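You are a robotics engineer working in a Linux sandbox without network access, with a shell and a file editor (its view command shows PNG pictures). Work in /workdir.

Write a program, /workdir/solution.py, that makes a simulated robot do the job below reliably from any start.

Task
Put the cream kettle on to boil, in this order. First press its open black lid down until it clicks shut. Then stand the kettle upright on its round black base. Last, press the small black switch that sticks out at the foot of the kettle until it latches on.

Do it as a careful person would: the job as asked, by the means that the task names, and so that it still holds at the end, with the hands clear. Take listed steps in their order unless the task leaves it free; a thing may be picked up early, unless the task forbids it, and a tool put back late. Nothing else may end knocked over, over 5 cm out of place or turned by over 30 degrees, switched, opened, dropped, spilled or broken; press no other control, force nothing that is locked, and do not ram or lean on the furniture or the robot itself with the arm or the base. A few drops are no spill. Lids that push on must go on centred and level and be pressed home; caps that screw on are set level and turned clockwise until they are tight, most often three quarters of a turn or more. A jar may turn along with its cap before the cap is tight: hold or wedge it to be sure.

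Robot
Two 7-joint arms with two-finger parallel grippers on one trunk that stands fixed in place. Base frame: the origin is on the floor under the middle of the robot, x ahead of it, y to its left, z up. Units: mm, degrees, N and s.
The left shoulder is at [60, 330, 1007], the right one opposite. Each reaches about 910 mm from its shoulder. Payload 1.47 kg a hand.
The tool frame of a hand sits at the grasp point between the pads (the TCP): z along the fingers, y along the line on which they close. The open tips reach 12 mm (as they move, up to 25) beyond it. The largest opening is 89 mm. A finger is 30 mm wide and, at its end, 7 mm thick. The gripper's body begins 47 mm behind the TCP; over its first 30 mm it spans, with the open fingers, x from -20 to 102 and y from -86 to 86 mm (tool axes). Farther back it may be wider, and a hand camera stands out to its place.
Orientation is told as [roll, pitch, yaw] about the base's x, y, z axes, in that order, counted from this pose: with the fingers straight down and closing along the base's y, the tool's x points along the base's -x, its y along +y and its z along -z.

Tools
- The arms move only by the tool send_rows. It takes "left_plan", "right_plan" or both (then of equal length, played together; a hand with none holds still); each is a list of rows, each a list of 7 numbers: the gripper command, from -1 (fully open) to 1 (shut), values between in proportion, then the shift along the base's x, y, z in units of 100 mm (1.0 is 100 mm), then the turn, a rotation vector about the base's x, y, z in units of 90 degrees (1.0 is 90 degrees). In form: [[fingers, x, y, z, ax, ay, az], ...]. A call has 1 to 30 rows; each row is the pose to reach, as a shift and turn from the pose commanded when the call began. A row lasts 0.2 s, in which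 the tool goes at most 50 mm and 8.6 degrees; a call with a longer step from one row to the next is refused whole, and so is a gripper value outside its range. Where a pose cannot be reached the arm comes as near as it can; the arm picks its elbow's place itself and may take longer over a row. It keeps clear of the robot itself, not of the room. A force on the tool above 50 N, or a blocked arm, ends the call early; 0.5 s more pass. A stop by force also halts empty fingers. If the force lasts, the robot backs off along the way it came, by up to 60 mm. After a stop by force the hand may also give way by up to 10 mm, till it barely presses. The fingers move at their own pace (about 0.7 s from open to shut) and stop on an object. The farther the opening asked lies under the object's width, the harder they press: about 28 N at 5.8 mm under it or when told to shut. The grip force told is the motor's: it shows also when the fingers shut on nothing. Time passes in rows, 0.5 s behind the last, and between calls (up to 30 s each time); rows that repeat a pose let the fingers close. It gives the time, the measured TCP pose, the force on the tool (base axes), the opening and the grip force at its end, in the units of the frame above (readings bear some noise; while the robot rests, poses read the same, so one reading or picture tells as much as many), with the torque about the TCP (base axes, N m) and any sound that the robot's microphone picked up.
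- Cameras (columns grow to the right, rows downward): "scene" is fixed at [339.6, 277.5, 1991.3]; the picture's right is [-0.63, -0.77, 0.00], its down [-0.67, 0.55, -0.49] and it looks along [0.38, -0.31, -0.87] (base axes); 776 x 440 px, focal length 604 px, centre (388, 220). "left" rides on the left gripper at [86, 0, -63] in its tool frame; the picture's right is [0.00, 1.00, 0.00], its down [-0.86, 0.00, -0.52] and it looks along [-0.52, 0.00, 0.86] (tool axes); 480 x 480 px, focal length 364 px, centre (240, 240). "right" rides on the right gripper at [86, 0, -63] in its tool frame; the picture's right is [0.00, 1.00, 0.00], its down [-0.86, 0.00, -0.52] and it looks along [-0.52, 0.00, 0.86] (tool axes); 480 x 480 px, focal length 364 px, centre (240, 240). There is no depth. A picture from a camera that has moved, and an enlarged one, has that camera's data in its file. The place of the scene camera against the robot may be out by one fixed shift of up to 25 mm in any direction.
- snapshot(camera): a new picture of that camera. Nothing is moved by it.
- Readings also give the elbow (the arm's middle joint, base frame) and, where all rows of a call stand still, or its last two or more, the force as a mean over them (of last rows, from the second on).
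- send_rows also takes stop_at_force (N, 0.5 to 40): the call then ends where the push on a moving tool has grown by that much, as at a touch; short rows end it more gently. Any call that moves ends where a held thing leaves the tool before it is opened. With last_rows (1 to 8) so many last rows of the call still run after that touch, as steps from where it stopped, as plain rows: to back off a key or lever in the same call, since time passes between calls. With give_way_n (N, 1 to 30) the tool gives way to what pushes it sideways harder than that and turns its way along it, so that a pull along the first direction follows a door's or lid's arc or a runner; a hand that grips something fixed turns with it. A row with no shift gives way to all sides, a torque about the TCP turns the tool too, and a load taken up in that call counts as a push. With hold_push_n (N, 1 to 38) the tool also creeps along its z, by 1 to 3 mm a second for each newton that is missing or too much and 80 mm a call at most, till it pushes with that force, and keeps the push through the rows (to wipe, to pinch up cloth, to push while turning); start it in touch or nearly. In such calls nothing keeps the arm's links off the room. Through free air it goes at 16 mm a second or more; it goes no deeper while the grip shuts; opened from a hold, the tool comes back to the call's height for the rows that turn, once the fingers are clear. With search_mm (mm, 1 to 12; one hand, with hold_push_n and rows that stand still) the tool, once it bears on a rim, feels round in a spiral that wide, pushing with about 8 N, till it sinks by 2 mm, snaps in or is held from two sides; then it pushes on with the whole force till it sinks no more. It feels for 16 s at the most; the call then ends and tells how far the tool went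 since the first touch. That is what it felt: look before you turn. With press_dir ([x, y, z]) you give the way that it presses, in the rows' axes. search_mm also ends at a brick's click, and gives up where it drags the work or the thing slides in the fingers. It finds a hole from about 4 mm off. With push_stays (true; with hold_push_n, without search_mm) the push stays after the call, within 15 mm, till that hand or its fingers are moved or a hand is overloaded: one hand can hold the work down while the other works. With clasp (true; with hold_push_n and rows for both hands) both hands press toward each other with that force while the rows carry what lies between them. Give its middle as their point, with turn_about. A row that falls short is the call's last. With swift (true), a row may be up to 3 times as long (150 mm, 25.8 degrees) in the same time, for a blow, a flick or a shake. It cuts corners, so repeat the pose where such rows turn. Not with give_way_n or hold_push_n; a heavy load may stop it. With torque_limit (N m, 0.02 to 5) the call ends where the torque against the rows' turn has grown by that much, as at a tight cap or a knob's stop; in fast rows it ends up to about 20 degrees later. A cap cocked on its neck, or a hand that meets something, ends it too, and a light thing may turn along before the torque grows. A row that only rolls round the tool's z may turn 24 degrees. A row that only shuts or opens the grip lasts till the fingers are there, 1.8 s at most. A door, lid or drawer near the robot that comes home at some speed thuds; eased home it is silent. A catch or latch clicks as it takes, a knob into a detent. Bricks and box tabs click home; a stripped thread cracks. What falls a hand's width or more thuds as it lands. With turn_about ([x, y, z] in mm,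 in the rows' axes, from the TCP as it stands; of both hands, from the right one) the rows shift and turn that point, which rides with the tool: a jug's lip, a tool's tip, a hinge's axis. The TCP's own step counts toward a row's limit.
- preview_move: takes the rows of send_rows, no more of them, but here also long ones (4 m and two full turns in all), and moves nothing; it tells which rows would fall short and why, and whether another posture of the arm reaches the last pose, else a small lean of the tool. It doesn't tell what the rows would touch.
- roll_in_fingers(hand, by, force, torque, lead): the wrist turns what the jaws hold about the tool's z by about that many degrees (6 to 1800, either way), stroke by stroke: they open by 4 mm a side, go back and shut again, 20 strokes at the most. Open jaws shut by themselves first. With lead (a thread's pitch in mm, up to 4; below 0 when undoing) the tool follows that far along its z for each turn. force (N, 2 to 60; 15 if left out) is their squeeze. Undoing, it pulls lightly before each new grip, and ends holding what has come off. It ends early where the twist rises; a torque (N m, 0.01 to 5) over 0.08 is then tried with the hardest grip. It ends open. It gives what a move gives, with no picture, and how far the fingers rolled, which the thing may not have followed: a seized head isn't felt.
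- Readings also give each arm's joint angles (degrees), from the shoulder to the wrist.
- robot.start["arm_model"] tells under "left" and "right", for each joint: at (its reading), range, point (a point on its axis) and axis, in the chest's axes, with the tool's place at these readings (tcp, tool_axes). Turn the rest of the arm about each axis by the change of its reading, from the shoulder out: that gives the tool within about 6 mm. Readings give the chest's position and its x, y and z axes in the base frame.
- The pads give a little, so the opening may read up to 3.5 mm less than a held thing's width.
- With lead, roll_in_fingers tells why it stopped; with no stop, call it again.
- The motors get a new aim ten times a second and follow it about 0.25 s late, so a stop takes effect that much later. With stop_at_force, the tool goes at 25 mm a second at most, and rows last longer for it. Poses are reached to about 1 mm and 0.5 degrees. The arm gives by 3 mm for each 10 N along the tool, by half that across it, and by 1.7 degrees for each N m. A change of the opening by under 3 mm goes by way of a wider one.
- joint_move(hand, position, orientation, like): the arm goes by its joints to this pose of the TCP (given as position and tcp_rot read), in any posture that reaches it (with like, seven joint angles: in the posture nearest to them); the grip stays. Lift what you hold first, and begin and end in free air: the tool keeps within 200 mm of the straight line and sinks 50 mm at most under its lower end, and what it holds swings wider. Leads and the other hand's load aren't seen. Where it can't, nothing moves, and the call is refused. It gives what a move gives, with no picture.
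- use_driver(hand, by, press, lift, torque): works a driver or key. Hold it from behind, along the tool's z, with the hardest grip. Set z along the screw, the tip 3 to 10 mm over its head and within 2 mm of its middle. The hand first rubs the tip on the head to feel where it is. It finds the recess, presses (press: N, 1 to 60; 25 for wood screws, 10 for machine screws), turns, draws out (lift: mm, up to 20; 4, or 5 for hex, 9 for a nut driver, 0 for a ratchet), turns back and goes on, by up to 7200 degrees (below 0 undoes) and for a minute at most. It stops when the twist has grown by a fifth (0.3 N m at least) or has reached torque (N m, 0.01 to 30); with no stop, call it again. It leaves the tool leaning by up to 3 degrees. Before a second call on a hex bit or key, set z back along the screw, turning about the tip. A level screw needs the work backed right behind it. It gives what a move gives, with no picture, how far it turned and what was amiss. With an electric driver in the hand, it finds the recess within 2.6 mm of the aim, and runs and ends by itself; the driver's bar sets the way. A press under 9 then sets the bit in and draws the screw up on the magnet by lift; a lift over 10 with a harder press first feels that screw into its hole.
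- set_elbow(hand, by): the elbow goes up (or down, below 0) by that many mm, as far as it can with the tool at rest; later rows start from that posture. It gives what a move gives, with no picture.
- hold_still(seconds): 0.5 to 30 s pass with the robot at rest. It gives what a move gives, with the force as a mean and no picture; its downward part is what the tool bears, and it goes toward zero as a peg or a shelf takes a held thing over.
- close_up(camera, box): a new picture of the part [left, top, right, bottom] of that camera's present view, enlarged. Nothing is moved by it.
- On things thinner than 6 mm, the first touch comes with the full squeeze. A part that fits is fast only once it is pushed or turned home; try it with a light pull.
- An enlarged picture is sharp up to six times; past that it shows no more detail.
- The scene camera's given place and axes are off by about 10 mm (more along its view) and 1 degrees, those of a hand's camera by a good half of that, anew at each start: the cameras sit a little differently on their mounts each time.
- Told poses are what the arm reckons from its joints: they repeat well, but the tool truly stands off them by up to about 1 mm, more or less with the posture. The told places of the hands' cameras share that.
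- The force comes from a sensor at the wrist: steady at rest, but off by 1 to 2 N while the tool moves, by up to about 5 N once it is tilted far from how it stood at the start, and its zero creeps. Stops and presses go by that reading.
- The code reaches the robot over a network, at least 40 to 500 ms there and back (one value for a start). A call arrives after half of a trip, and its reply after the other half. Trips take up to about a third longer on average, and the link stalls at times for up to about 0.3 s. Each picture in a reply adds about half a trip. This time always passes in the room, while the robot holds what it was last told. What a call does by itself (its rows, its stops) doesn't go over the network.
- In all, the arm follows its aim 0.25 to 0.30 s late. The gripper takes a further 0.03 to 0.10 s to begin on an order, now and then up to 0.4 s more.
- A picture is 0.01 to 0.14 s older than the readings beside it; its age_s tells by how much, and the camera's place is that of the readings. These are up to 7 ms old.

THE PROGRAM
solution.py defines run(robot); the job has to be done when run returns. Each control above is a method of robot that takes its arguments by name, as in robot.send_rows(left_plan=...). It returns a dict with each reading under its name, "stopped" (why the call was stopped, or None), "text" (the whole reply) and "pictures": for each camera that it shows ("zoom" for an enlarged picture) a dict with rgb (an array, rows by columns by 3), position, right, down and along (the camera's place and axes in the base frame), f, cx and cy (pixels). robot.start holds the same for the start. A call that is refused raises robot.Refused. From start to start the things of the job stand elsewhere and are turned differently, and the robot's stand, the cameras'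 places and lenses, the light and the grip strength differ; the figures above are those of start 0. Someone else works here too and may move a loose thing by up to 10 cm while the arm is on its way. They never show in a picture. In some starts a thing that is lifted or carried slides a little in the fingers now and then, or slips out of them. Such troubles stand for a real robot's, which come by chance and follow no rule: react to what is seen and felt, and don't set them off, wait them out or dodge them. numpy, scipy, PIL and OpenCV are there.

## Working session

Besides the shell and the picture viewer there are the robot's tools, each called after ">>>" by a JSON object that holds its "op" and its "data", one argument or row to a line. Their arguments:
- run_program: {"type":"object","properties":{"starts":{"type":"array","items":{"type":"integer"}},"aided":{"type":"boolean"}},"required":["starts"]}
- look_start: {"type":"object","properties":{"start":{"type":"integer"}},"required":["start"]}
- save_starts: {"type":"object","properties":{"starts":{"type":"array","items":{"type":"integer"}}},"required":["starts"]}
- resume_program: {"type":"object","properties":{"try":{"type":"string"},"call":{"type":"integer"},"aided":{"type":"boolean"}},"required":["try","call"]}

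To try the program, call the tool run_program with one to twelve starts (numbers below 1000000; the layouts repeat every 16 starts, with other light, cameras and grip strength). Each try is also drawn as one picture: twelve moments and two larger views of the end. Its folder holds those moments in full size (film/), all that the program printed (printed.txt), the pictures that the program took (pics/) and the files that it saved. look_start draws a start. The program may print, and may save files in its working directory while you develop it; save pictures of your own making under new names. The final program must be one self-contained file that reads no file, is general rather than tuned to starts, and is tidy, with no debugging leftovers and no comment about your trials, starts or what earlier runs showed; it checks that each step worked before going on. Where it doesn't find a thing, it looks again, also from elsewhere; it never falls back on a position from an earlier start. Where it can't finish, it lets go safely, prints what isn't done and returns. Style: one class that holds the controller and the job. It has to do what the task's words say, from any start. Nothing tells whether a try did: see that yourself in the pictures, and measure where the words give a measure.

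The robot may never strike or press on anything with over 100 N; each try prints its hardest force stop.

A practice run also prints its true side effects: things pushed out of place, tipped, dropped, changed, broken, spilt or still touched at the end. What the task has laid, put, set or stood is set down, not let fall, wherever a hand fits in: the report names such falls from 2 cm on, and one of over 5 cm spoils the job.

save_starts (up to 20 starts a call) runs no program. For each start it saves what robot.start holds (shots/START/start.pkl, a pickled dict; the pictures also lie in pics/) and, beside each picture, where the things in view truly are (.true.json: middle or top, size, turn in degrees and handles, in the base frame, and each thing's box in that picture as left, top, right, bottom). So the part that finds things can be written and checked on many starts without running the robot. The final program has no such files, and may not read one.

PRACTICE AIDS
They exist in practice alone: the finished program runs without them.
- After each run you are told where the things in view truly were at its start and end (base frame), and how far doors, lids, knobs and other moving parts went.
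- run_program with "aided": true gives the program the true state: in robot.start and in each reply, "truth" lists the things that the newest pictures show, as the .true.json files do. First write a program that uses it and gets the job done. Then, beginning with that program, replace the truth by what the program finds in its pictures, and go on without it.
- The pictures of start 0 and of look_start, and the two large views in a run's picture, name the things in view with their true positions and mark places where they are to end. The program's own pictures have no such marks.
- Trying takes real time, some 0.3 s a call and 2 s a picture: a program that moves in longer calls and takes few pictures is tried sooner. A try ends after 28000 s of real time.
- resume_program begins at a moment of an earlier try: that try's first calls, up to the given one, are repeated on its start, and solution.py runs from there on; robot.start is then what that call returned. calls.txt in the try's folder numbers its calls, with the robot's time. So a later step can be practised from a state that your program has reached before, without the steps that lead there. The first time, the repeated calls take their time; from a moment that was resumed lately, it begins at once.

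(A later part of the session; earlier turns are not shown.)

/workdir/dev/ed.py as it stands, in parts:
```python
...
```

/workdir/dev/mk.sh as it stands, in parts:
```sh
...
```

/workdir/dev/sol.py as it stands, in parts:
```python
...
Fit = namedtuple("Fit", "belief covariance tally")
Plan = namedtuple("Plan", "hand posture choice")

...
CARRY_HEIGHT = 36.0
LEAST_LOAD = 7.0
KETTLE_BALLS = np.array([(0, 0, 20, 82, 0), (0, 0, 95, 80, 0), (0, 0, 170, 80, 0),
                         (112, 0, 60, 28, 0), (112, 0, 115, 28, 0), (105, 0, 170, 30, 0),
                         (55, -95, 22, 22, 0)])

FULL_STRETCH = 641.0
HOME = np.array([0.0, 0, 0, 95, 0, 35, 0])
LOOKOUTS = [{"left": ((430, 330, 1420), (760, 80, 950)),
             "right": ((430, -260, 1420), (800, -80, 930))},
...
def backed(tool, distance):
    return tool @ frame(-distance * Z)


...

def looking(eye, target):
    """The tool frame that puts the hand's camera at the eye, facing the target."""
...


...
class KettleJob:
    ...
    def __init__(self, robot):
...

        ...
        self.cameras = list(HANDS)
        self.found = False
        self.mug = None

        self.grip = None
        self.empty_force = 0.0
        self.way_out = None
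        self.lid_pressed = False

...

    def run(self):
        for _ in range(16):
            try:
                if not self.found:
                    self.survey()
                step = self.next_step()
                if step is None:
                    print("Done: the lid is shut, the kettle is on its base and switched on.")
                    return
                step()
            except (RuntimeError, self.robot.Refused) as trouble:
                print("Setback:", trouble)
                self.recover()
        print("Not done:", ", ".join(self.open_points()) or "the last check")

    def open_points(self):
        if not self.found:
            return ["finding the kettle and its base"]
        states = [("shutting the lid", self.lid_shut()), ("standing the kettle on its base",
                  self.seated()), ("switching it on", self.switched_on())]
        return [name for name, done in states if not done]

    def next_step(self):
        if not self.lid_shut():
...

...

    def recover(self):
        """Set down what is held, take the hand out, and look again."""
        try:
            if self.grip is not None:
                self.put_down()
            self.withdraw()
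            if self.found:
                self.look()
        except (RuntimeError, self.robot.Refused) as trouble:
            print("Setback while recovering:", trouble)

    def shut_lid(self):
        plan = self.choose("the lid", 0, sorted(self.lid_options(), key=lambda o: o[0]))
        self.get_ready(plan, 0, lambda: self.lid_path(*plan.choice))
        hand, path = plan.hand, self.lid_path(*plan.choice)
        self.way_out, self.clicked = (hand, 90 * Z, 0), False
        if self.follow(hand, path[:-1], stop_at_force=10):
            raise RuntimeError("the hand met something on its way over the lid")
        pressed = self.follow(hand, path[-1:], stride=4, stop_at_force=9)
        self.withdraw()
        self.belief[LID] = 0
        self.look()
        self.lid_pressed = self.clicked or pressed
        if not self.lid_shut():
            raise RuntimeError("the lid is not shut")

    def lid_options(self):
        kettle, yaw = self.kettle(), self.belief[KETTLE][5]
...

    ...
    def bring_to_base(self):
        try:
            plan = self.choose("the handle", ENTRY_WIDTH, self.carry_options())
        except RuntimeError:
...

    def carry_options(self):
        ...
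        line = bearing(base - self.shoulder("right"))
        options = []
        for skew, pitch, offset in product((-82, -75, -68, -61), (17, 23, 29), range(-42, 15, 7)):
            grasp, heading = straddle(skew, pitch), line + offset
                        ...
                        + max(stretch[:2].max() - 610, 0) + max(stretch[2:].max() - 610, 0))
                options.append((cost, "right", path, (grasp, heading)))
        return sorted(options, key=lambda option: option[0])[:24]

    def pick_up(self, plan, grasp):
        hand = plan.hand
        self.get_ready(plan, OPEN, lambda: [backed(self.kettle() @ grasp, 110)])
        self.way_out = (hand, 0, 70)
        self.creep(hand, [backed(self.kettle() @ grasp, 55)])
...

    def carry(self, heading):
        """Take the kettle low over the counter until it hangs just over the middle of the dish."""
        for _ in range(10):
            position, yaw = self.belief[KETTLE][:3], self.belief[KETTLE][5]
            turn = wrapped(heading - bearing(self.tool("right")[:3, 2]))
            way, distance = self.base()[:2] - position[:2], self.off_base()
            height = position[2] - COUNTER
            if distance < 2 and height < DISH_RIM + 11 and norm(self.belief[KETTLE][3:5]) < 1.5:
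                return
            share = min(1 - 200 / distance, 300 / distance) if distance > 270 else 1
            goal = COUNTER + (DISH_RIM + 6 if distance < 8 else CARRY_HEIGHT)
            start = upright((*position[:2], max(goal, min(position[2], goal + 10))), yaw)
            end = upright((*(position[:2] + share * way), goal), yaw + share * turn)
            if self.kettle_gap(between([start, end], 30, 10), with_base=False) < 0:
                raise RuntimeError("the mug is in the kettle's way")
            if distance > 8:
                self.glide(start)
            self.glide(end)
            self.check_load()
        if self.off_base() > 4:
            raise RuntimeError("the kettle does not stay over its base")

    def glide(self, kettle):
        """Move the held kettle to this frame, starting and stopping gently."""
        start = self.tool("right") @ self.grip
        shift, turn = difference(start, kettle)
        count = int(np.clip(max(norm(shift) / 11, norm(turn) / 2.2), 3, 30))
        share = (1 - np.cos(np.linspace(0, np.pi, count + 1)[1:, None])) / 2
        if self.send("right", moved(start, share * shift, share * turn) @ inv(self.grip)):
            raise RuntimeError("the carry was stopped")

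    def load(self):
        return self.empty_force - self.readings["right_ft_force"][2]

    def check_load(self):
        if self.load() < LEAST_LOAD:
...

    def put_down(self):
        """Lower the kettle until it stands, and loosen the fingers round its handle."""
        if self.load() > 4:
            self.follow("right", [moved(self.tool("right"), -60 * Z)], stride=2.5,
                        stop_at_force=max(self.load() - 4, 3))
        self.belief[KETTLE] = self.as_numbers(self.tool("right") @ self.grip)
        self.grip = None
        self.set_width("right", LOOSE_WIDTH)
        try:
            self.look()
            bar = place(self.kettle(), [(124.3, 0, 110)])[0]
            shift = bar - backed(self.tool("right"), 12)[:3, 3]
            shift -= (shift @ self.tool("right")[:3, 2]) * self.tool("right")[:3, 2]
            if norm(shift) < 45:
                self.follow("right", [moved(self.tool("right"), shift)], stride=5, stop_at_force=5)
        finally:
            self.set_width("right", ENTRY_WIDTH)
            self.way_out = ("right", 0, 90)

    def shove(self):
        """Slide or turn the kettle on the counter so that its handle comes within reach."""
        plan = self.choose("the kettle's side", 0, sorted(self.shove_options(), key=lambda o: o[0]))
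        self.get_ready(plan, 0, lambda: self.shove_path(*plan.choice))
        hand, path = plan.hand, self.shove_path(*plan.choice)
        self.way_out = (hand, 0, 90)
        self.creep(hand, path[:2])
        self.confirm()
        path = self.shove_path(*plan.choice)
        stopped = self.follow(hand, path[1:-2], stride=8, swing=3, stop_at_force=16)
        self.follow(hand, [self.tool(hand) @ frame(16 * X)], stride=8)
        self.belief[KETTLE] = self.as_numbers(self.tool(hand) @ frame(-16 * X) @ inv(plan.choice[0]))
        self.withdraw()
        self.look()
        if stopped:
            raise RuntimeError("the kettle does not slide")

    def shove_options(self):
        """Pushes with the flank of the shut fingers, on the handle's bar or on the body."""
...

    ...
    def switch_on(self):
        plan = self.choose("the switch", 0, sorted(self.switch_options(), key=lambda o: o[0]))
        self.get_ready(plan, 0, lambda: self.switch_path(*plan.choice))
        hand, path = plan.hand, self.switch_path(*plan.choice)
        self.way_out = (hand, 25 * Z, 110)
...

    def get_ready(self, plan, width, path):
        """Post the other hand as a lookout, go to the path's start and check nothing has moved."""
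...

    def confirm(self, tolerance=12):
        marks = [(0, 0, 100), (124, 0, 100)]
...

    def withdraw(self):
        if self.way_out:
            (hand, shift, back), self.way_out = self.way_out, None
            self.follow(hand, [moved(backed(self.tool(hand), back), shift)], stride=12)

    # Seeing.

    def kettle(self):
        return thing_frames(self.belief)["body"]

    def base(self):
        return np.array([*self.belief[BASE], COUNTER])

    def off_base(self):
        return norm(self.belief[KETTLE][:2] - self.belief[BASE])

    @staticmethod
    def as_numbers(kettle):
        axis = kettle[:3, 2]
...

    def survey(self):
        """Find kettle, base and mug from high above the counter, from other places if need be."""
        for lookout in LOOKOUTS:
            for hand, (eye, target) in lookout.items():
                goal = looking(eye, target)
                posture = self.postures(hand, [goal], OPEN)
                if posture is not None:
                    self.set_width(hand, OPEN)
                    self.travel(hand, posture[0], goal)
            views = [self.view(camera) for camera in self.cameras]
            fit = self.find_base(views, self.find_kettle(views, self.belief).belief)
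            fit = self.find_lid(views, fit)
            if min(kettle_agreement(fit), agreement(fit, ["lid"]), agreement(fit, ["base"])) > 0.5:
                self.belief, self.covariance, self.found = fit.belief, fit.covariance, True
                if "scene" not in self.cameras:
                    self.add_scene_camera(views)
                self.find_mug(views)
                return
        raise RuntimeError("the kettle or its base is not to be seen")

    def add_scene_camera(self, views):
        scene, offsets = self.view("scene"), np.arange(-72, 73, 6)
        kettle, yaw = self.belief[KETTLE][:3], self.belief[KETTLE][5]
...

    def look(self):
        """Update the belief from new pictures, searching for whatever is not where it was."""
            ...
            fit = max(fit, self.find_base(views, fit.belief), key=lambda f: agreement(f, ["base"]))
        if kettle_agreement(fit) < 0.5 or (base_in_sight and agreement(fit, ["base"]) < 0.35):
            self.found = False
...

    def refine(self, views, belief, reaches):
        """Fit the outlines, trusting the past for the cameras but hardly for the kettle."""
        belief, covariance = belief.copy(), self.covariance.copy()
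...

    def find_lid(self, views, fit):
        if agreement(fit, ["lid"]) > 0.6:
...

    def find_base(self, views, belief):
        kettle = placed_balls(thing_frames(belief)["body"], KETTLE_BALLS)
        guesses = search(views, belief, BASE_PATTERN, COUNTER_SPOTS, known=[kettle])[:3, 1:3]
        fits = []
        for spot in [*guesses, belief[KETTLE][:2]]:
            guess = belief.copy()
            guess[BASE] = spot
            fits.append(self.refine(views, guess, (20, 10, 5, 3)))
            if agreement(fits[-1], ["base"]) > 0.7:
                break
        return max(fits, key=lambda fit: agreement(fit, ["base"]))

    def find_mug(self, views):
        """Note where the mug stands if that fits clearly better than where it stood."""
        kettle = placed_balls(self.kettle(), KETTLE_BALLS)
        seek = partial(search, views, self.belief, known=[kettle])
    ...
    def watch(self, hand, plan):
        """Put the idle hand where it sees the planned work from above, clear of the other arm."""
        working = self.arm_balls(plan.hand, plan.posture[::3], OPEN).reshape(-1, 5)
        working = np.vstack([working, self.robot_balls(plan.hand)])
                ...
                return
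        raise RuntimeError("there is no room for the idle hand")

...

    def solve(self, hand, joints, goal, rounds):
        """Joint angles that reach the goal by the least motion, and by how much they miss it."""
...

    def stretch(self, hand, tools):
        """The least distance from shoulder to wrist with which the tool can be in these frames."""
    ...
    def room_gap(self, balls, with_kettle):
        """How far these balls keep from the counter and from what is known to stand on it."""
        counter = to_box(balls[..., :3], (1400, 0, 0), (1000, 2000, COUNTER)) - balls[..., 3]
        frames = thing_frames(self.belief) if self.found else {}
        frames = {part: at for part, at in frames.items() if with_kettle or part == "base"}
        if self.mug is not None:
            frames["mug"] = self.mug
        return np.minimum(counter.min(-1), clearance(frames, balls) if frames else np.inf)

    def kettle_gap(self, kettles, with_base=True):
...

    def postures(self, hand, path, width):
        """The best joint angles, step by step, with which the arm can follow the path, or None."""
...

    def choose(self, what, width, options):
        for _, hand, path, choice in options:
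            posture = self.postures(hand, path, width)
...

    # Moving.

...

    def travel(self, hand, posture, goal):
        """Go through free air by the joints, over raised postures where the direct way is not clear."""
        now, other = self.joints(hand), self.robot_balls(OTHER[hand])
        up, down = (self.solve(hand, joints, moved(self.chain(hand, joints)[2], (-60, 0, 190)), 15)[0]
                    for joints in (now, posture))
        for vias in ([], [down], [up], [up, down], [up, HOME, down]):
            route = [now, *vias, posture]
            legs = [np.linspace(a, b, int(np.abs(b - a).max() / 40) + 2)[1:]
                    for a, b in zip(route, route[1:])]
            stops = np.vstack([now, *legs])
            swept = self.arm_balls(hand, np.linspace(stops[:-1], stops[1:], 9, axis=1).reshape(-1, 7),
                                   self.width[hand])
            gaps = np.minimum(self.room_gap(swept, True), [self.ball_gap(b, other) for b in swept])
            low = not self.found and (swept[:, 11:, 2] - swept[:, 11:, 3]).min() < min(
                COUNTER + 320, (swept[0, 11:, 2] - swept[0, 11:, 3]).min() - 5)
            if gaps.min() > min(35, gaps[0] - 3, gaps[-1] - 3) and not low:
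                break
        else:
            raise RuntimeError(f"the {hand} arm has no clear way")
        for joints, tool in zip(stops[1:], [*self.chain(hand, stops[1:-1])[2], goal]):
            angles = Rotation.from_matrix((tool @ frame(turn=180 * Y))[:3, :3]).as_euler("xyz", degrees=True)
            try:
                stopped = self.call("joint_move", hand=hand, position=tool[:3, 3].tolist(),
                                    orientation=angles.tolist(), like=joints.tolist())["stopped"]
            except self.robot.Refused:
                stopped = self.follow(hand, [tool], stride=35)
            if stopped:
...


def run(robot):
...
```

```bash
cd /workdir/dev && cp sol.py old/sol_v1.py && python - <<'E'
from ed import sub
s=open('sol.py').read()
def block(a,b):
    i=s.index(a); k=s.index(b,i); return s[i:k]

sub('sol.py',
'Plan = namedtuple("Plan", "hand posture choice")','Plan = namedtuple("Plan", "hand path track choice")',
'''FULL_STRETCH = 641.0
''','''FULL_STRETCH = 641.0
SHOULDER_TORQUE = 50.0
''',
block('    def solve(self','    def stretch(self'),
'''    def slopes(self, hand, joints):
        """How the tool shifts and turns with each joint; a turn counts as its arc at 300 mm."""
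        points, axes, tool = self.chain(hand, joints)
        return np.concatenate([np.cross(axes, tool[..., None, :3, 3] - points), 300 * axes], -1)

    def solve(self, hand, joints, goal, rounds):
        """Joint angles that reach the goal by the least motion, and by how much they miss it."""
        arm = self.arms[hand]
        for _ in range(rounds):
            shift, turn = difference(self.chain(hand, joints)[2], goal)
            miss = np.concatenate([shift, 300 * np.radians(turn)], -1)
            slopes = self.slopes(hand, joints)
            square = np.swapaxes(slopes, -1, -2) @ slopes + 30 * np.eye(6)
            step = np.degrees(slopes @ np.linalg.solve(square, miss[..., None]))[..., 0]
            step /= np.maximum(np.abs(step).max(-1, keepdims=True) / 20, 1)
            joints = np.clip(joints + step, arm["low"], arm["high"])
        return joints, norm(miss, axis=-1)

    def trace(self, hand, joints, steps):
        """The joint angles at each step that rows through them lead to, and the greatest miss."""
        track, misses = [], []
        for step in steps:
            joints, miss = self.solve(hand, joints, step, 4)
            track.append(joints)
            misses.append(miss)
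        return np.array(track), np.max(misses, axis=0)

    def elbow_height(self, hand, joints):
        return self.chain(hand, joints)[0][..., 3, 2]

    def shoulder_torque(self, hand, joints):
        """What the shoulder has to bear, in N m, from the arm's weight and the held kettle's."""
        points, axes, tool = self.chain(hand, joints)
        kettle = tool @ inv(straddle(-70, 20))
        masses = [(points[..., 3, :], 3.6), (points[..., 5, :], 1.9),
                  (backed(tool, 167)[..., :3, 3], 2.45), (kettle[..., :3, 3], 1.41)]
        moment = sum(mass * (spot - points[..., 1, :]) for spot, mass in masses)
        return 9.81e-3 * np.abs((np.cross(moment, Z) * axes[..., 1, :]).sum(-1))

''',
block('    def postures(self','    # Moving.'),
'''    def rate(self, hand, joints, path, loaded):
        """From each posture: the track along the path, and its cost, infinite if it is unsafe."""
        arm = self.arms[hand]
        track, miss = self.trace(hand, joints, between(path, 30, 8))
        links = self.link_balls(hand, track)
        gap = np.minimum(self.room_gap(links, False).min(0),
                         self.room_gap(links[0], self.grip is None))
        spare = np.minimum(track - arm["low"], arm["high"] - track).min((0, 2))
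        agility = np.linalg.svd(self.slopes(hand, track), compute_uv=False)[..., -1].min(0)
        reserve = SHOULDER_TORQUE - loaded * self.shoulder_torque(hand, track).max(0)
        cost = (3 * np.maximum(70 - gap, 0) + 4 * np.maximum(25 - spare, 0)
                + 4 * np.maximum(60 - agility, 0) + 40 * np.maximum(4 - reserve, 0))
        cost[(miss > 2) | (gap < 15) | (spare < 2) | (agility < 15) | (reserve < 0)] = np.inf
        return track, cost

    def best_track(self, hand, path, width, loaded=False):
        """The cost and the joint angles of the best way for the arm to follow the path."""
        steps = between(path, 45, 12)
        if (self.stretch(hand, steps).max() > FULL_STRETCH
                or self.room_gap(hand_balls(steps, width), False).min() < 8):
            return np.inf, None
        now, toward = self.joints(hand), bearing(steps[0, :3, 3] - self.shoulder(hand))
        seeds = self.random.uniform((toward - 70, -20, -70, 50, -130, 0, -130),
                                    (toward + 70, 80, 70, 140, 130, 80, 130), (48, 7))
        joints = self.solve(hand, np.vstack([now, seeds]), steps[0], 30)[0]
        track, cost = self.rate(hand, joints, path, loaded)
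        cost += (0.3 * norm(track[0] - now, axis=1) + 0.2 * norm(track - HOME, axis=2).mean(0)
                 + 0.2 * (1300 - self.elbow_height(hand, track[0])))
        return cost.min(), track[:, cost.argmin()]

    def choose(self, what, width, options, loaded=False):
        """Of the options that look best and that an arm can follow, the one best followed."""
        plans = []
        for cost, hand, path, choice in sorted(options, key=lambda option: option[0])[:40]:
            effort, track = self.best_track(hand, path, width, loaded)
            if np.isfinite(effort):
                plans.append((cost + 0.2 * effort, Plan(hand, path, track, choice)))
            if len(plans) == 6:
                break
        if not plans:
            raise RuntimeError(f"no hand can get at {what}")
        return min(plans, key=lambda entry: entry[0])[1]

    def swivels(self, hand):
        """The present posture, and those that raising or lowering the elbow leads to."""
        found = [self.joints(hand)]
        tool = self.chain(hand, found[0])[2]
        for sign in (-1, 1):
            joints = found[0]
            for _ in range(14):
                idle = np.linalg.svd(self.slopes(hand, joints).T)[2][-1]
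                trials = self.solve(hand, joints + np.outer((-8, 8), idle), tool, 3)[0]
                rises = sign * (self.elbow_height(hand, trials) - self.elbow_height(hand, joints))
                joints = trials[rises.argmax()]
                if rises.max() < 3 or self.room_gap(self.link_balls(hand, joints), False) < 15:
                    break
                found.append(joints)
        return np.array(found)

    def route(self, hand, posture):
        """Postures on a clear way to this one, over raised ones where the direct way is blocked."""
        now, other = self.joints(hand), self.robot_balls(OTHER[hand])
        detours = [[]]
        for shift in ((-60, 0, 190), (-160, 0, 120), (-120, 0, 320)):
            up, down = (self.solve(hand, joints, moved(self.chain(hand, joints)[2], shift), 15)[0]
                        for joints in (now, posture))
            detours += [[down], [up], [up, down]]
        for vias in [*detours, [up, HOME, down]]:
            corners = [now, *vias, posture]
            stops = np.vstack([now] + [np.linspace(a, b, int(np.abs(b - a).max() / 40) + 2)[1:]
                                       for a, b in zip(corners, corners[1:])])
            passed = np.linspace(stops[:-1], stops[1:], 9, axis=1).reshape(-1, 7)
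            swept = self.arm_balls(hand, passed, self.width[hand])
            gaps = np.minimum(self.room_gap(swept, True), [self.ball_gap(b, other) for b in swept])
            if gaps.min() > min(35, gaps[0] - 3, gaps[-1] - 3):
                return stops[1:]
        raise RuntimeError(f"the {hand} arm has no clear way")

''',
block('    def travel(self','def run(robot)'),
'''    def travel(self, hand, posture, goal):
        """Go through free air to the goal, planning anew when the arm strays from the route."""
        self.withdraw()
        for _ in range(6):
            stops = self.route(hand, posture)
            for joints in stops[:-1]:
                self.leg(hand, joints, self.chain(hand, joints)[2])
                if np.abs(self.joints(hand) - joints).max() > 25:
                    break
            else:
                self.leg(hand, posture, goal)
                return
        raise RuntimeError(f"the {hand} arm does not take the posture")

    def leg(self, hand, joints, tool):
        """Move to a posture nearby: by rows where they lead there, else by the joints."""
        tools = [*self.chain(hand, np.linspace(self.joints(hand), joints, 6)[1:-1])[2], tool]
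        track, miss = self.trace(hand, self.joints(hand), tools)
        if miss < 3 and np.abs(track[-1] - joints).max() < 15:
            stopped = self.follow(hand, tools, stride=35, swing=8)
        else:
            turn = Rotation.from_matrix((tool @ frame(turn=180 * Y))[:3, :3])
            stopped = self.call("joint_move", hand=hand, position=tool[:3, 3].tolist(),
                                orientation=turn.as_euler("xyz", degrees=True).tolist(),
                                like=joints.tolist())["stopped"]
        if stopped:
            raise RuntimeError(f"the {hand} arm was stopped on its way")

    def trim_elbow(self, hand, path, loaded=False):
        """Raise or lower the elbow to where the arm can best follow the path."""
        for _ in range(3):
            postures = self.swivels(hand)
            rises = self.elbow_height(hand, postures) - self.elbow_height(hand, postures[0])
            cost = self.rate(hand, postures, [self.tool(hand), *path], loaded)[1]
            best = np.argmin(cost + 0.15 * np.abs(rises) + 12 * (rises != 0))
            if best == 0:
                break
            self.call("set_elbow", hand=hand, by=float(rises[best]))
        if np.isinf(cost[best]):
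            raise RuntimeError(f"the {hand} arm cannot follow its path safely")


''')
E
cat > t8.py <<'E'
from off import *
np.set_printoptions(precision=0,suppress=True,linewidth=200)
j=job(6)
for q in ([-117,-63,118,74,83,1,14],[-98,-88,90,76,62,20,69],[53,36,-49,83,18,0,52],[23.5, 57.0, -36.3, 51.2, -54.1, 10.2, 126.7],[-2,62,51,29,-98,44,99],[64,51,-70,76,70,12,18],[6,-48,1,134,40,31,-42],[-9,0,9,95,0,35,0],[-42,3,86,103,-70,-22,50]):
    q=np.array(q,float); print(q,np.linalg.svd(j.slopes('right',q),compute_uv=False),round(j.shoulder_torque('right',q),1))
E
python t8.py
```

```text
[-117.  -63.  118.   74.   83.    1.   14.] [1089.  950.  500.  207.  149.   32.] 40.5
[-98. -88.  90.  76.  62.  20.  69.] [1089.  909.  500.  215.  164.   76.] 39.3
[ 53.  36. -49.  83.  18.   0.  52.] [1096. 1006.  465.  196.  110.   73.] 37.9
[ 24.  57. -36.  51. -54.  10. 127.] [1154. 1059.  475.  191.  120.   46.] 50.5
[ -2.  62.  51.  29. -98.  44.  99.] [1138. 1023.  480.  207.  145.   20.] 50.5
[ 64.  51. -70.  76.  70.  12.  18.] [1103.  915.  497.  204.  136.   60.] 36.1
[  6. -48.   1. 134.  40.  31. -42.] [918. 789. 427. 223. 149. 114.] 8.3
[-9.  0.  9. 95.  0. 35.  0.] [1031.  998.  410.  270.  109.   93.] 29.4
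[-42.   3.  86. 103. -70. -22.  50.] [1077.  686.  501.  219.   32.   22.] 1.0
```

```bash
cd /workdir/dev && python - <<'E'
from ed import sub
s=open('sol.py').read()
def block(a,b):
    i=s.index(a); k=s.index(b,i); return s[i:k]
sub('sol.py',
'''        self.found = False
        self.mug = None

        self.grip = None
        self.empty_force = 0.0
''','''        self.found = self.sure = False
        self.mug = None

        self.grip = None
        self.free_spot = None
        self.empty_force = 0.0
''',
block('    def run(self):','    def next_step'),
'''    def run(self):
        for _ in range(16):
            try:
                if not self.sure and not self.survey():
                    break
                step = self.next_step()
                if step is None:
                    print("Done: the lid is shut, the kettle is on its base and switched on.")
                    return
                step()
            except (RuntimeError, self.robot.Refused) as trouble:
                print("Setback:", trouble)
                self.recover()
        print("Not done:", ", ".join(self.open_points()) or "the last check")

    def open_points(self):
        states = {"finding the kettle and its base": self.sure,
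                  "shutting the lid": self.lid_shut(),
                  "standing the kettle on its base": self.sure and self.seated(),
                  "switching it on": self.sure and self.switched_on()}
        return [name for name, done in states.items() if not done]

''',
block('    def recover(self):','    def lid_options'),
'''    def recover(self):
        """Set down what is held, take the hand out, and look again."""
        for step in (self.carry_back, self.put_down, self.withdraw, self.look):
            try:
                step()
            except (RuntimeError, self.robot.Refused) as trouble:
                print("Setback while recovering:", trouble)

    def shut_lid(self):
        plan = self.choose("the lid", 0, self.lid_options())
        self.get_ready(plan, 0)
        hand, path = plan.hand, self.lid_path(*plan.choice)
        self.way_out, self.clicked = (hand, 90 * Z, 0), False
        if self.follow(hand, path[:-1], stop_at_force=10):
            raise RuntimeError("the hand met something on its way over the lid")
        pressed = self.follow(hand, path[-1:], stride=4, stop_at_force=9)
        self.withdraw()
        self.belief[LID] = 0
        self.look()
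        self.lid_pressed = self.clicked or pressed
        if not self.lid_shut():
            raise RuntimeError("the lid is not shut")

''',
'self.choose("the handle", ENTRY_WIDTH, self.carry_options())','self.choose("the handle", ENTRY_WIDTH, self.carry_options(), loaded=True)',
'''        options = []
        for skew''','''        for skew''',
'''                options.append((cost, "right", path, (grasp, heading)))
        return sorted(options, key=lambda option: option[0])[:24]
''','''                yield cost, "right", path, (grasp, heading)
''',
'''        self.get_ready(plan, OPEN, lambda: [backed(self.kettle() @ grasp, 110)])
''','''        self.get_ready(plan, OPEN, loaded=True)
''',
block('    def carry(self, heading)','    def glide'),
'''    def carry(self, heading):
        """Take the kettle low over the counter until it hangs just over the middle of the dish."""
        for _ in range(10):
            position, yaw = self.belief[KETTLE][:3], self.belief[KETTLE][5]
            turn = wrapped(heading - bearing(self.tool("right")[:3, 2]))
            distance, height = self.off_base(), position[2] - COUNTER
            if distance < 2 and height < DISH_RIM + 11 and norm(self.belief[KETTLE][3:5]) < 1.5:
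                return
            goal = DISH_RIM + 6 if distance < 8 else CARRY_HEIGHT
            start = upright((*position[:2], COUNTER + np.clip(height, goal, goal + 10)), yaw)
            end = upright(self.base() + goal * Z, yaw + turn)
            if distance > CLEAR_OF_BASE:
                self.free_spot = start
            if distance > 8:
                if self.kettle_gap(between([start, end], 30, 10), with_base=False) < 0:
                    raise RuntimeError("the mug is in the kettle's way")
                seat = moved(end, (DISH_FLOOR - goal) * Z)
                way = between([start, end, seat], 50, 12) @ inv(self.grip)
                self.trim_elbow("right", way, loaded=True)
                self.glide(start)
            share = min(1 - 200 / distance, 300 / distance) if distance > 270 else 1
            self.glide(moved(start, *np.multiply(share, difference(start, end))))
            self.check_load()
        if self.off_base() > 4:
            raise RuntimeError("the kettle does not stay over its base")

    def carry_back(self):
        """Take a kettle that hangs over the rim of its base back to where it can stand."""
        if self.grip is None or self.free_spot is None or self.load() < LEAST_LOAD:
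            return
        kettle = self.tool("right") @ self.grip
        if 4 < norm(kettle[:2, 3] - self.belief[BASE]) < CLEAR_OF_BASE:
            self.glide(self.free_spot)

''',
block('    def put_down(self)','    def shove_options'),
'''    def put_down(self):
        """Lower a held kettle until it stands, and open the fingers evenly round its handle."""
        if self.grip is None:
            return
        if self.load() > 4:
            self.follow("right", [moved(self.tool("right"), -60 * Z)], stride=2.5,
                        stop_at_force=max(self.load() - 4, 3))
        self.belief[KETTLE] = self.as_numbers(self.tool("right") @ self.grip)
        self.grip, self.way_out = None, ("right", 0, 90)
        self.set_width("right", LOOSE_WIDTH)
        try:
            self.look()
        finally:
            tool = self.tool("right")
            shift = place(self.kettle(), [(124.3, 0, 110)])[0] - tool[:3, 3]
            shift -= (shift @ tool[:3, 2]) * tool[:3, 2]
            self.follow("right", [moved(tool, shift)], stride=5, stop_at_force=4)
            self.set_width("right", ENTRY_WIDTH)

    def shove(self):
        """Slide or turn the kettle on the counter so that its handle comes within reach."""
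        plan = self.choose("the kettle's side", 0, self.shove_options())
        self.get_ready(plan, 0)
        hand, path = plan.hand, self.shove_path(*plan.choice)
        self.way_out = (hand, 0, 90)
        self.creep(hand, path[:2])
        self.confirm()
        path = self.shove_path(*plan.choice)
        stopped = self.follow(hand, path[1:-2], stride=8, swing=3, stop_at_force=16)
        self.belief[KETTLE] = self.as_numbers(self.tool(hand) @ inv(plan.choice[0]))
        self.follow(hand, [self.tool(hand) @ frame(16 * X)], stride=8)
        self.withdraw()
        self.look()
        if stopped:
            raise RuntimeError("the kettle does not slide")

''',
'''        plan = self.choose("the switch", 0, sorted(self.switch_options(), key=lambda o: o[0]))
        self.get_ready(plan, 0, lambda: self.switch_path(*plan.choice))
''','''        plan = self.choose("the switch", 0, self.switch_options())
        self.get_ready(plan, 0)
''',
block('    def get_ready(self','    def confirm'),
'''    def get_ready(self, plan, width, loaded=False):
        """Post the other hand as a lookout, go to the path's start and check nothing has moved."""
        self.watch(OTHER[plan.hand], plan)
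        self.set_width(plan.hand, min(width, self.width[plan.hand]))
        self.travel(plan.hand, plan.track[0], plan.path[0])
        self.set_width(plan.hand, width)
        self.trim_elbow(plan.hand, plan.path, loaded)
        self.confirm()

''',
block('    def withdraw(self)','    # Seeing.'),
'''    def withdraw(self):
        """Take the hand out of where it worked, giving way to whatever it catches on."""
        if self.way_out is None:
            return
        hand, shift, back = self.way_out
        goal = moved(backed(self.tool(hand), back), shift)
        for _ in range(6):
            before = np.array(self.readings[hand + "_ft_force"])
            if not self.follow(hand, [goal], stride=5, stop_at_force=3.5):
                self.way_out = None
                return
            push, way = self.readings[hand + "_ft_force"] - before, self.tool(hand)[:3, 2]
            aside = 5 * unit(push - (push @ way) * way)
            self.follow(hand, [moved(self.tool(hand), aside)])
            goal = moved(goal, aside)
        raise RuntimeError(f"the {hand} hand is caught")

''',
block('    def survey(self)','    def add_scene_camera'),
'''    def survey(self):
        """Look for kettle, base and mug from high up, from several places; tells if it worked."""
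        for lookout in LOOKOUTS:
            for hand, (eye, target) in lookout.items():
                goal = looking(eye, target)
                cost, track = self.best_track(hand, [goal], OPEN)
                if np.isfinite(cost):
                    self.travel(hand, track[0], goal)
                    self.set_width(hand, OPEN)
            views = [self.view(camera) for camera in self.cameras]
            fit = self.find_base(views, self.find_kettle(views, self.belief).belief)
            fit = self.find_lid(views, fit)
            if min(kettle_agreement(fit), agreement(fit, ["lid"]), agreement(fit, ["base"])) > 0.5:
                self.belief, self.covariance = fit.belief, fit.covariance
                self.found = self.sure = True
                if "scene" not in self.cameras:
                    self.add_scene_camera(views)
                self.find_mug(views)
                break
        return self.sure

''',
block('        if kettle_agreement(fit) < 0.5 or','    def find_lid'),
'''        if kettle_agreement(fit) < 0.5:
            self.sure = False
            raise RuntimeError("the kettle is lost from sight")
        self.belief[KETTLE] = fit.belief[KETTLE]
        if self.grip is not None:
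            self.grip = inv(self.tool("right")) @ self.kettle()
        self.sure = not base_in_sight or agreement(fit, ["base"]) > 0.35
        if not self.sure:
            raise RuntimeError("the base is lost from sight")
        self.belief, self.covariance, self.found = fit.belief, fit.covariance, True
        self.find_mug(views)

    def refine(self, views, belief, reaches, base_spread=3):
        """Fit the outlines, trusting the past for the cameras but hardly for the things."""
        belief, covariance = belief.copy(), self.covariance.copy()
        spread = [15, 15, 10, 5, 5, 12, 3, 7]
        belief[LID], belief[SWITCH] = LID_OPEN * (belief[LID] > 40), SWITCH_ON / 2
        if self.grip is None and norm(belief[KETTLE][:2] - belief[BASE]) > CLEAR_OF_BASE:
            belief[KETTLE][2:5], spread[2:5] = (COUNTER, 0, 0), (0.4, 0.1, 0.1)
            belief[SWITCH] = 0
        loose = slice(KETTLE.start, BASE.start)
        covariance[loose] = covariance[:, loose] = 0
        drift = 3 * ([0.3] * 3 + [0.04] * 3) + spread + [base_spread] * 2
        return fit_outlines(views, belief, covariance + np.diag(np.square(drift)), reaches)

    def find_kettle(self, views, belief):
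        guesses = [(*row, lid) for lid in (0, LID_OPEN) for row in
                   search(views, belief, kettle_pattern(lid), COUNTER_SPOTS, range(-180, 180, 12))]
        guesses = [(*belief[KETTLE][[0, 1, 5]], belief[LID])] * self.found + [
            (x, y, yaw, lid) for _, x, y, _, yaw, lid in sorted(guesses, reverse=True)[:5]]
        fits = []
        for x, y, yaw, lid in guesses:
            guess = belief.copy()
            guess[KETTLE], guess[LID] = (*resting((x, y), belief[BASE]), yaw), lid
            fits.append(self.refine(views, guess, (25, 14, 7, 3)))
            if kettle_agreement(fits[-1]) > 0.75:
                break
        return max(fits, key=kettle_agreement)

''',
block('    def find_base(self','    def find_mug'),
'''    def find_base(self, views, belief):
        """Try where the counter shows black, and then places where the kettle would cover it."""
        kettle = placed_balls(thing_frames(belief)["body"], KETTLE_BALLS)
        guesses = search(views, belief, BASE_PATTERN, COUNTER_SPOTS, known=[kettle])[:3, 1:3]
        covered = belief[KETTLE][:2] + [(0, 0), *ring(35, 0, 6)[1:, :2]]
        fits = []
        for spot in [*guesses, *covered]:
            guess = belief.copy()
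            guess[BASE] = spot
            fits.append(self.refine(views, guess, (25, 12, 6, 3), base_spread=20))
            if agreement(fits[-1], ["base"]) > 0.7:
                break
        return max(fits, key=lambda fit: agreement(fit, ["base"]))

''',
'plan.posture[::3]','plan.track[::4]',
block('            posture = self.postures(hand, [goal], OPEN)\n            if posture is None:','        raise RuntimeError("there is no room'),
'''            cost, track = self.best_track(hand, [goal], OPEN)
            if (np.isfinite(cost) and goal[2, 3] > COUNTER + 340
                    and self.ball_gap(self.arm_balls(hand, track[0], OPEN), working) > 50):
                if norm(goal[:3, 3] - self.tool(hand)[:3, 3]) > 40:
                    self.travel(hand, track[0], goal)
                self.set_width(hand, OPEN)
                return
''',
'''        frames = thing_frames(self.belief) if self.found else {}
        frames = {part: at for part, at in frames.items() if with_kettle or part == "base"}
        if self.mug is not None:
            frames["mug"] = self.mug
        return np.minimum(counter.min(-1), clearance(frames, balls) if frames else np.inf)
''','''        if not self.found:
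            return counter.min(-1) - 260
        frames = {part: at for part, at in thing_frames(self.belief).items()
                  if with_kettle or part == "base"}
        if self.mug is not None:
            frames["mug"] = self.mug
        return np.minimum(counter.min(-1), clearance(frames, balls))
''',
'''LEAST_LOAD = 7.0
''','''LEAST_LOAD = 7.0
CLEAR_OF_BASE = 190.0
''',
'''def looking(eye, target):''','''def resting(spot, base):
    """Position and lean of a kettle that stands at this spot, on the counter or on its base."""
    distance, inward = norm(base - spot), unit(base - spot)
    if distance < 90:
        return (*spot, COUNTER + DISH_RIM - 2, 0, 0)
    lean = np.arctan2(DISH_RIM, distance - 13) if distance < 167 else 0
    return (*spot, COUNTER + 77 * np.sin(lean), *np.degrees(lean) * inward[::-1] * (1, -1))


def looking(eye, target):''',
'''    return tool @ frame(-distance * Z)''','''    return tool @ frame(-distance * Z)''')
sub('sol.py','''        if not self.found:
            return counter.min(-1) - 260
''','''        if not self.found:
            anything = to_box(balls[..., :3], (1480, 0, 0), (1000, 2000, COUNTER + 320))
            return np.minimum(counter, anything - balls[..., 3]).min(-1)
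''','''        """How far these balls keep from the counter and from what is known to stand on it."""''',
'''        """How far these balls keep from the counter and from what stands, or may stand, on it."""''')
sub('wrap.py',"""    def choose(self, what, width, options):
        p = super().choose(what, width, options); c = p.choice""","""    def choose(self, what, width, options, loaded=False):
        p = super().choose(what, width, options, loaded); c = p.choice""",
"p.posture[0].round()); return p","p.track[0].round(), p.track[-4].round(), self.quality(p.hand, p.track)); return p",
"    def look(self)","""    def quality(self, h, track):
        return 'gap %.0f agil %.0f tq %.1f' % (self.room_gap(self.link_balls(h, track), False).min(), np.linalg.svd(self.slopes(h, track), compute_uv=False)[..., -1].min(), self.shoulder_torque(h, track).max())
    def look(self)""",
"def refine(self, views, belief, reaches):\n        f = super().refine(views, belief, reaches)","def refine(self, *a, **k):\n        f = super().refine(*a, **k)",
"""        try: fn()
""","""        try: return fn()
""",
"""        self.logged('SURVEY', super().survey); _s('cams', self.cameras, 'mug', None if self.mug is None else self.mug[:2, 3], 'base', self.belief[BASE])""",
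"""        r = self.logged('SURVEY', super().survey); _s('cams', self.cameras, 'base', self.belief[BASE]); return r""",
"r[h + '_finger_force'], extra or '')","r[h + '_finger_force'], (self.quality(h, self.joints(h)[None]) if self.grip is not None or control == 'set_elbow' else ''), a.get('by', ''), extra or '')",
"""            _s(' ', self.n,""","""            if f.f_code.co_name != 'leg' or extra: _s(' ', self.n,""")
E
cat > off.py <<'E'
"""offline: plan on the true places of the 16 layouts"""
import sys,time,pickle,json,glob
from sol import *
class Fake:
    Refused=KeyError
def job(n):
    f=Fake(); f.start=pickle.load(open(f'../shots/{n}/start.pkl','rb')); j=KettleJob(f)
    T={}
    for p in glob.glob(f'../shots/{n}/pics/*.true.json'):
        for t in json.load(open(p))['things']: T[t['name']]=t
    k=T['kettle']; a=np.radians(k['yaw']); b=T['kettle base']; b=b.get('top') or b['centre']
    j.belief[KETTLE]=[k['centre'][0]-31.5*np.cos(a),k['centre'][1]-31.5*np.sin(a),910,0,0,k['yaw']]; j.belief[BASE]=b[:2]; j.found=j.sure=True
    j.mug=upright((*MUG.get(n,(594,-288)),910),70)
    return j
MUG={3:(644,-288),8:(644,-288),4:(594,-338),12:(594,-338)}
def ql(j,p): return 'gap %.0f ag %.0f tq %.1f' % (j.room_gap(j.link_balls(p.hand, p.track), False).min(), np.linalg.svd(j.slopes(p.hand, p.track), compute_uv=False)[..., -1].min(), j.shoulder_torque(p.hand, p.track).max())
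if __name__=='__main__':
  for n in map(int,sys.argv[1:]):
    j=job(n); t=time.time(); s=f"{n} {j.belief[KETTLE][[0,1,5]].round()}"
    p=j.choose('lid',0,j.lid_options()); s+=f" lid {p.hand[0]}"; j.belief[LID]=0
    for i in range(4):
        try: p=j.choose('h',80,j.carry_options(),True); break
        except RuntimeError:
            q=j.choose('s',0,j.shove_options()); j.belief[KETTLE]=j.as_numbers(j.kettle()@q.choice[1]); s+=f" | shove {q.hand[0]} {j.belief[KETTLE][[0,1,5]].round()}"
    g,h=p.choice; skew=wrapped(bearing(g[:3,2])-180); st=j.stretch('right',j.chain('right',p.track)[2])
    s+=f" | skew {skew:.0f} p {-np.degrees(np.arcsin(g[2,2])):.0f} h {h:.0f} str {st.max():.0f} q {p.track[0].round()} {p.track[-4].round()} {ql(j,p)}"
    j.belief[KETTLE]=[*j.belief[BASE],927,0,0,h-180-skew]
    p=j.choose('sw',0,j.switch_options()); s+=f" sw {np.round(p.choice)} {ql(j,p)[:-8]} {time.time()-t:.0f}s"
    print(' '.join(s.replace('. ',' ').replace('.]',']').split()).replace('[ ','['),flush=True)
E
python off.py $(seq 0 15)
```

```text
0 [703 164 -54] lid l | skew -75 p 23 h 2 str 586 q [63 33 -53 95 108 44 -58] [38 58 -58 72 112 21 -28] gap 27 ag 60 tq 44.3 sw [17 42] gap 34 ag 69 5s
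1 [675 233 -130] lid l | skew -75 p 23 h -19 str 593 q [42 47 46 67 -96 103 151] [-31 35 35 86 -109 24 140] gap 75 ag 66 tq 45.1 sw [-4 42] gap 108 ag 40 7s
2 [724 9 -135] lid r | skew -68 p 23 h -10 str 608 q [-22 18 79 116 -90 79 158] [-25 58 58 67 -114 38 121] gap 33 ag 61 tq 45.5 sw [-2 42] gap 41 ag 82 5s
3 [739 99 174] lid l | shove r [739 99 -116] | skew -75 p 23 h -10 str 535 q [-15 22 69 111 -98 67 153] [-45 42 53 87 -117 22 132] gap 83 ag 61 tq 36.7 sw [65 55] gap 108 ag 57 9s
4 [760 250 -26] lid l | shove l [647 137 -26] | skew -82 p 23 h -34 str 612 q [52 48 -62 80 111 79 -58] [49 86 -93 68 62 31 69] gap 47 ag 54 tq 45.8 sw [-12 42] gap 70 ag 80 7s
5 [661 -45 172] lid l | shove r [661 -45 -118] | skew -61 p 23 h -10 str 596 q [-92 46 129 149 -113 57 143] [-25 63 65 64 -120 41 118] gap 33 ag 82 tq 43.1 sw [-9 42] gap 61 ag 78 6s
6 [738 233 -160] lid l | shove r [738 233 -105] | skew -75 p 23 h -2 str 569 q [18 26 38 95 -96 55 147] [-8 44 29 72 -102 22 132] gap 50 ag 63 tq 44.5 sw [13 42] gap 71 ag 66 7s
7 [790 120 -144] lid l | skew -61 p 23 h -9 str 611 q [18 44 58 80 -102 96 150] [-21 57 55 65 -112 37 121] gap 35 ag 69 tq 46.3 sw [-8 42] gap 70 ag 68 7s
8 [633 119 -59] lid r | skew -75 p 23 h 0 str 575 q [75 9 -54 116 108 27 -72] [38 54 -56 75 110 19 -31] gap 24 ag 58 tq 42.8 sw [60 42] gap 71 ag 79 4s
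9 [765 149 -121] lid l | skew -75 p 23 h -9 str 557 q [14 31 49 92 -95 76 151] [-28 29 39 95 -114 24 147] gap 65 ag 62 tq 42.1 sw [-9 42] gap 70 ag 60 4s
10 [721 162 -121] lid r | skew -75 p 23 h -13 str 557 q [14 29 53 96 -94 81 153] [-25 44 39 76 -109 26 133] gap 51 ag 70 tq 41.6 sw [-28 42] gap 66 ag 96 4s
11 [766 121 -158] lid l | skew -61 p 17 h -21 str 633 q [87 81 -91 48 13 80 121] [51 72 -71 68 20 11 90] gap 44 ag 42 tq 43.9 sw [-5 30] gap 66 ag 73 4s
12 [636 64 -68] lid r | skew -75 p 23 h -13 str 611 q [113 32 -102 128 119 41 -61] [41 74 -76 63 88 19 22] gap 16 ag 57 tq 46.4 sw [-13 42] gap 56 ag 85 4s
13 [629 152 -102] lid r | skew -61 p 17 h -18 str 624 q [-52 -26 98 143 35 -32 46] [-133 -78 104 55 29 18 87] gap 61 ag 61 tq 47.7 sw [13 30] gap 56 ag 60 4s
14 [649 228 -28] lid l | skew -82 p 17 h -27 str 638 q [-21 70 79 82 -16 15 -13] [65 85 -91 83 59 20 70] gap 33 ag 33 tq 47.1 sw [-5 42] gap 79 ag 76 4s
15 [638 182 -174] lid l | shove r [638 182 -104] | skew -68 p 17 h -21 str 607 q [129 55 -87 133 35 -9 69] [53 72 -74 72 29 10 83] gap 36 ag 76 tq 45.0 sw [-13 30] gap 81 ag 70 5s
```

```bash
cd /workdir/dev && python - <<'E'
from ed import sub
sub('sol.py','''        cost = (3 * np.maximum(70 - gap, 0) + 4 * np.maximum(25 - spare, 0)
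''','''        cost = (np.maximum(70 - gap, 0) ** 2 / 10 + 4 * np.maximum(25 - spare, 0)
''')
E
python off.py 0 8 12 | cut -c1-200; ./mk.sh
cat > lg.sh <<'E'
#!/bin/bash
# lg.sh run_dir [from-pattern] : compact log
sed 's/\. / /g; s/\.\]/]/g; s/ mug .*//; s/ dB .*//; s/, / /g; s/the force on the tool changed by as much.*/force/' /workdir/runs/$1/log.txt | awk -v pat="${2:-.}" '$0~pat{p=1} p' | cut -c1-200
E
chmod +x lg.sh
```

```text
0 [703 164 -54] lid l | skew -75 p 17 h -12 str 580 q [43 25 -27 97 113 37 -74] [43 51 -51 73 143 -4 -61] gap 55 ag 29 tq 46.4 sw [-27 42] gap 69 ag 85 5s
8 [633 119 -59] lid r | skew -75 p 17 h -14 str 546 q [45 6 -23 118 122 29 -88] [29 54 -39 57 148 -11 -72] gap 66 ag 31 tq 46.0 sw [-44 42] gap 97 ag 80 3s
12 [636 64 -68] lid r | skew -75 p 23 h -20 str 605 q [-56 14 68 133 -45 -26 62] [36 66 -60 64 38 9 59] gap 25 ag 41 tq 45.6 sw [-5 42] gap 55 ag 81 3s
ok
```

>>> {"op": "run_program", "data": {
  "starts": [22,23,29,28],
  "aided": true
}}

```text
start 22: the program ran to its end; ended at 256 s after 126 calls; force stops 0; side effects: none; picture: runs/017_start22/film.png
truly, at the start (base frame, mm): kettle lid middle [687.0, 214.0, 1166.0], turned to 81.8 degrees (shut 0.0, open 82.0); kettle middle [708.0, 222.0, 1008.0], turned -160.0 degrees; kettle base top [886.0, -50.0, 927.0], turned 12.0 degrees; kettle switch middle [652.0, 304.0, 932.0], turned to 0.0 degrees (shut 0.0, open 14.0)
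truly, at the end (base frame, mm): kettle lid middle [886.0, -54.0, 1125.0], turned to -0.0 degrees (shut 0.0, open 82.0); kettle middle [881.0, -82.0, 1024.0], turned -101.0 degrees; kettle switch middle [783.0, -87.0, 939.0], turned to 14.0 degrees (shut 0.0, open 14.0); mug middle [600.0, -270.0, 957.0], turned 70.0 degrees; kettle base middle [886.0, -50.0, 921.0], turned 12.0 degrees; kettle base cord middle [931.0, 54.0, 958.0]; kettle plug middle [1088.0, 60.0, 1060.0], turned -90.0 degrees
truly, parts that move: kettle lid turns from 0 (shut) to 82 (open) degrees: 81.8 at the start, -0 to 81.8 on the way, -0 at the end; kettle switch turns from 0 (shut) to 14 (open) degrees: 0 at the start, 0 to 14 on the way, 14 at the end; tap spout turns from 0 (shut) to 60 (open) degrees: 0 at the start, 0 to 0 on the way, 0 at the end; top sink unit drawer slides from 0 (shut) to 475 (open) mm: 0 at the start, 0 to 0 on the way, 0 at the end
Done: the lid is shut, the kettle is on its base and switched on.

start 23: the program ran to its end; ended at 518 s after 330 calls; force stops 0; side effects: mug was pushed out of place; kettle was let fall 4 cm into its place; picture: runs/017_start23/film.png
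truly, at the start (base frame, mm): kettle lid middle [747.0, 88.0, 1166.0], turned to 81.8 degrees (shut 0.0, open 82.0); kettle middle [765.0, 101.0, 1008.0], turned -144.0 degrees; kettle base top [978.0, -132.0, 927.0], turned 84.0 degrees; kettle switch middle [688.0, 165.0, 932.0], turned to 0.0 degrees (shut 0.0, open 14.0)
truly, at the end (base frame, mm): kettle lid middle [635.0, -263.0, 1109.0], turned to -0.0 degrees (shut 0.0, open 82.0); kettle middle [623.0, -288.0, 1008.0], turned -116.0 degrees; kettle base top [1010.0, -147.0, 927.0], turned 105.0 degrees; kettle switch middle [525.0, -267.0, 932.0], turned to 0.0 degrees (shut 0.0, open 14.0); mug middle [537.0, -341.0, 957.0], turned 77.0 degrees
truly, parts that move: kettle lid turns from 0 (shut) to 82 (open) degrees: 81.8 at the start, -0 to 81.8 on the way, -0 at the end; kettle switch turns from 0 (shut) to 14 (open) degrees: 0 at the start, 0 to 0 on the way, 0 at the end; tap spout turns from 0 (shut) to 60 (open) degrees: 0 at the start, 0 to 0 on the way, 0 at the end; top sink unit drawer slides from 0 (shut) to 475 (open) mm: 0 at the start, 0 to 0 on the way, 0 at the end; second sink unit drawer slides from 0 (shut) to 475 (open) mm: 0 at the start, 0 to 0 on the way, 0 at the end
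Setback: the right arm cannot follow its path safely
Setback: the right arm cannot follow its path safely
Setback: the right arm cannot follow its path safely
Setback: the kettle hangs askew
Setback: the right arm cannot follow its path safely
Setback: the right arm cannot follow its path safely
Setback: the right arm cannot follow its path safely
Setback while recovering: the right hand is caught
Setback while recovering: the kettle is lost from sight
Setback: no hand can get at the kettle's side
Setback: no hand can get at the kettle's side
Setback: no hand can get at the kettle's side
Setback: no hand can get at the kettle's side
Setback: no hand can get at the kettle's side
Setback: no hand can get at the kettle's side
Setback: no hand can get at the kettle's side
Setback: no hand can get at the kettle's side
Not done: standing the kettle on its base, switching it on

start 29: the program ran to its end; ended at 914 s after 522 calls; force stops 0; side effects: none; picture: runs/017_start29/film.png
truly, at the start (base frame, mm): kettle lid middle [618.0, 100.0, 1166.0], turned to 81.8 degrees (shut 0.0, open 82.0); kettle middle [622.0, 121.0, 1008.0], turned -102.0 degrees; kettle base top [978.0, -49.0, 927.0], turned 89.0 degrees; kettle switch middle [522.0, 118.0, 932.0], turned to 0.0 degrees (shut 0.0, open 14.0)
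truly, at the end (base frame, mm): kettle lid middle [718.0, -54.0, 1109.0], turned to -0.0 degrees (shut 0.0, open 82.0); kettle middle [735.0, -76.0, 1008.0], turned -51.0 degrees; kettle base top [981.0, -46.0, 927.0], turned 87.0 degrees; kettle switch middle [675.0, -155.0, 932.0], turned to 0.0 degrees (shut 0.0, open 14.0); mug middle [596.0, -221.0, 957.0], turned 72.0 degrees; kettle base middle [981.0, -46.0, 921.0], turned 87.0 degrees; kettle base cord middle [977.0, 3.0, 951.0]
truly, parts that move: kettle lid turns from 0 (shut) to 82 (open) degrees: 81.8 at the start, -0 to 81.8 on the way, -0 at the end; kettle switch turns from 0 (shut) to 14 (open) degrees: 0 at the start, 0 to 0 on the way, 0 at the end; top sink unit drawer slides from 0 (shut) to 475 (open) mm: 0 at the start, 0 to 0 on the way, 0 at the end; second sink unit drawer slides from 0 (shut) to 475 (open) mm: 0 at the start, 0 to 0 on the way, 0 at the end
Setback: the right arm cannot follow its path safely
Setback: the right arm cannot follow its path safely
Setback: the right arm cannot follow its path safely
Setback: the right arm has no clear way
Setback: the right arm has no clear way
Setback: the right arm cannot follow its path safely
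Setback: the right arm cannot follow its path safely
Setback: the right arm cannot follow its path safely
Setback: the right arm cannot follow its path safely
Setback: the right arm cannot follow its path safely
Setback: the right arm cannot follow its path safely
Setback: the right arm cannot follow its path safely
Setback: the right arm cannot follow its path safely
Setback: the right arm cannot follow its path safely
Setback: the right arm cannot follow its path safely
Not done: standing the kettle on its base, switching it on

start 28: the program ran to its end; ended at 168 s after 105 calls; force stops 0; side effects: none; picture: runs/017_start28/film.png
truly, at the start (base frame, mm): kettle lid middle [656.0, 15.0, 1166.0], turned to 81.8 degrees (shut 0.0, open 82.0); kettle middle [648.0, 35.0, 1008.0], turned -68.0 degrees; kettle base top [967.0, -202.0, 927.0], turned -165.0 degrees; kettle switch middle [567.0, -23.0, 932.0], turned to 0.0 degrees (shut 0.0, open 14.0)
truly, at the end (base frame, mm): kettle lid middle [965.0, -204.0, 1125.0], turned to -0.0 degrees (shut 0.0, open 82.0); kettle middle [951.0, -228.0, 1024.0], turned -120.0 degrees; kettle switch middle [856.0, -200.0, 938.0], turned to 14.0 degrees (shut 0.0, open 14.0); kettle base middle [967.0, -202.0, 921.0], turned -165.0 degrees; mug middle [600.0, -320.0, 957.0], turned 70.0 degrees; kettle base cord middle [1083.0, -121.0, 944.0]; kettle plug middle [1088.0, 10.0, 1060.0], turned -90.0 degrees
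truly, parts that move: kettle lid turns from 0 (shut) to 82 (open) degrees: 81.8 at the start, -0 to 81.8 on the way, -0 at the end; kettle switch turns from 0 (shut) to 14 (open) degrees: 0 at the start, 0 to 14 on the way, 14 at the end
Done: the lid is shut, the kettle is on its base and switched on.
```

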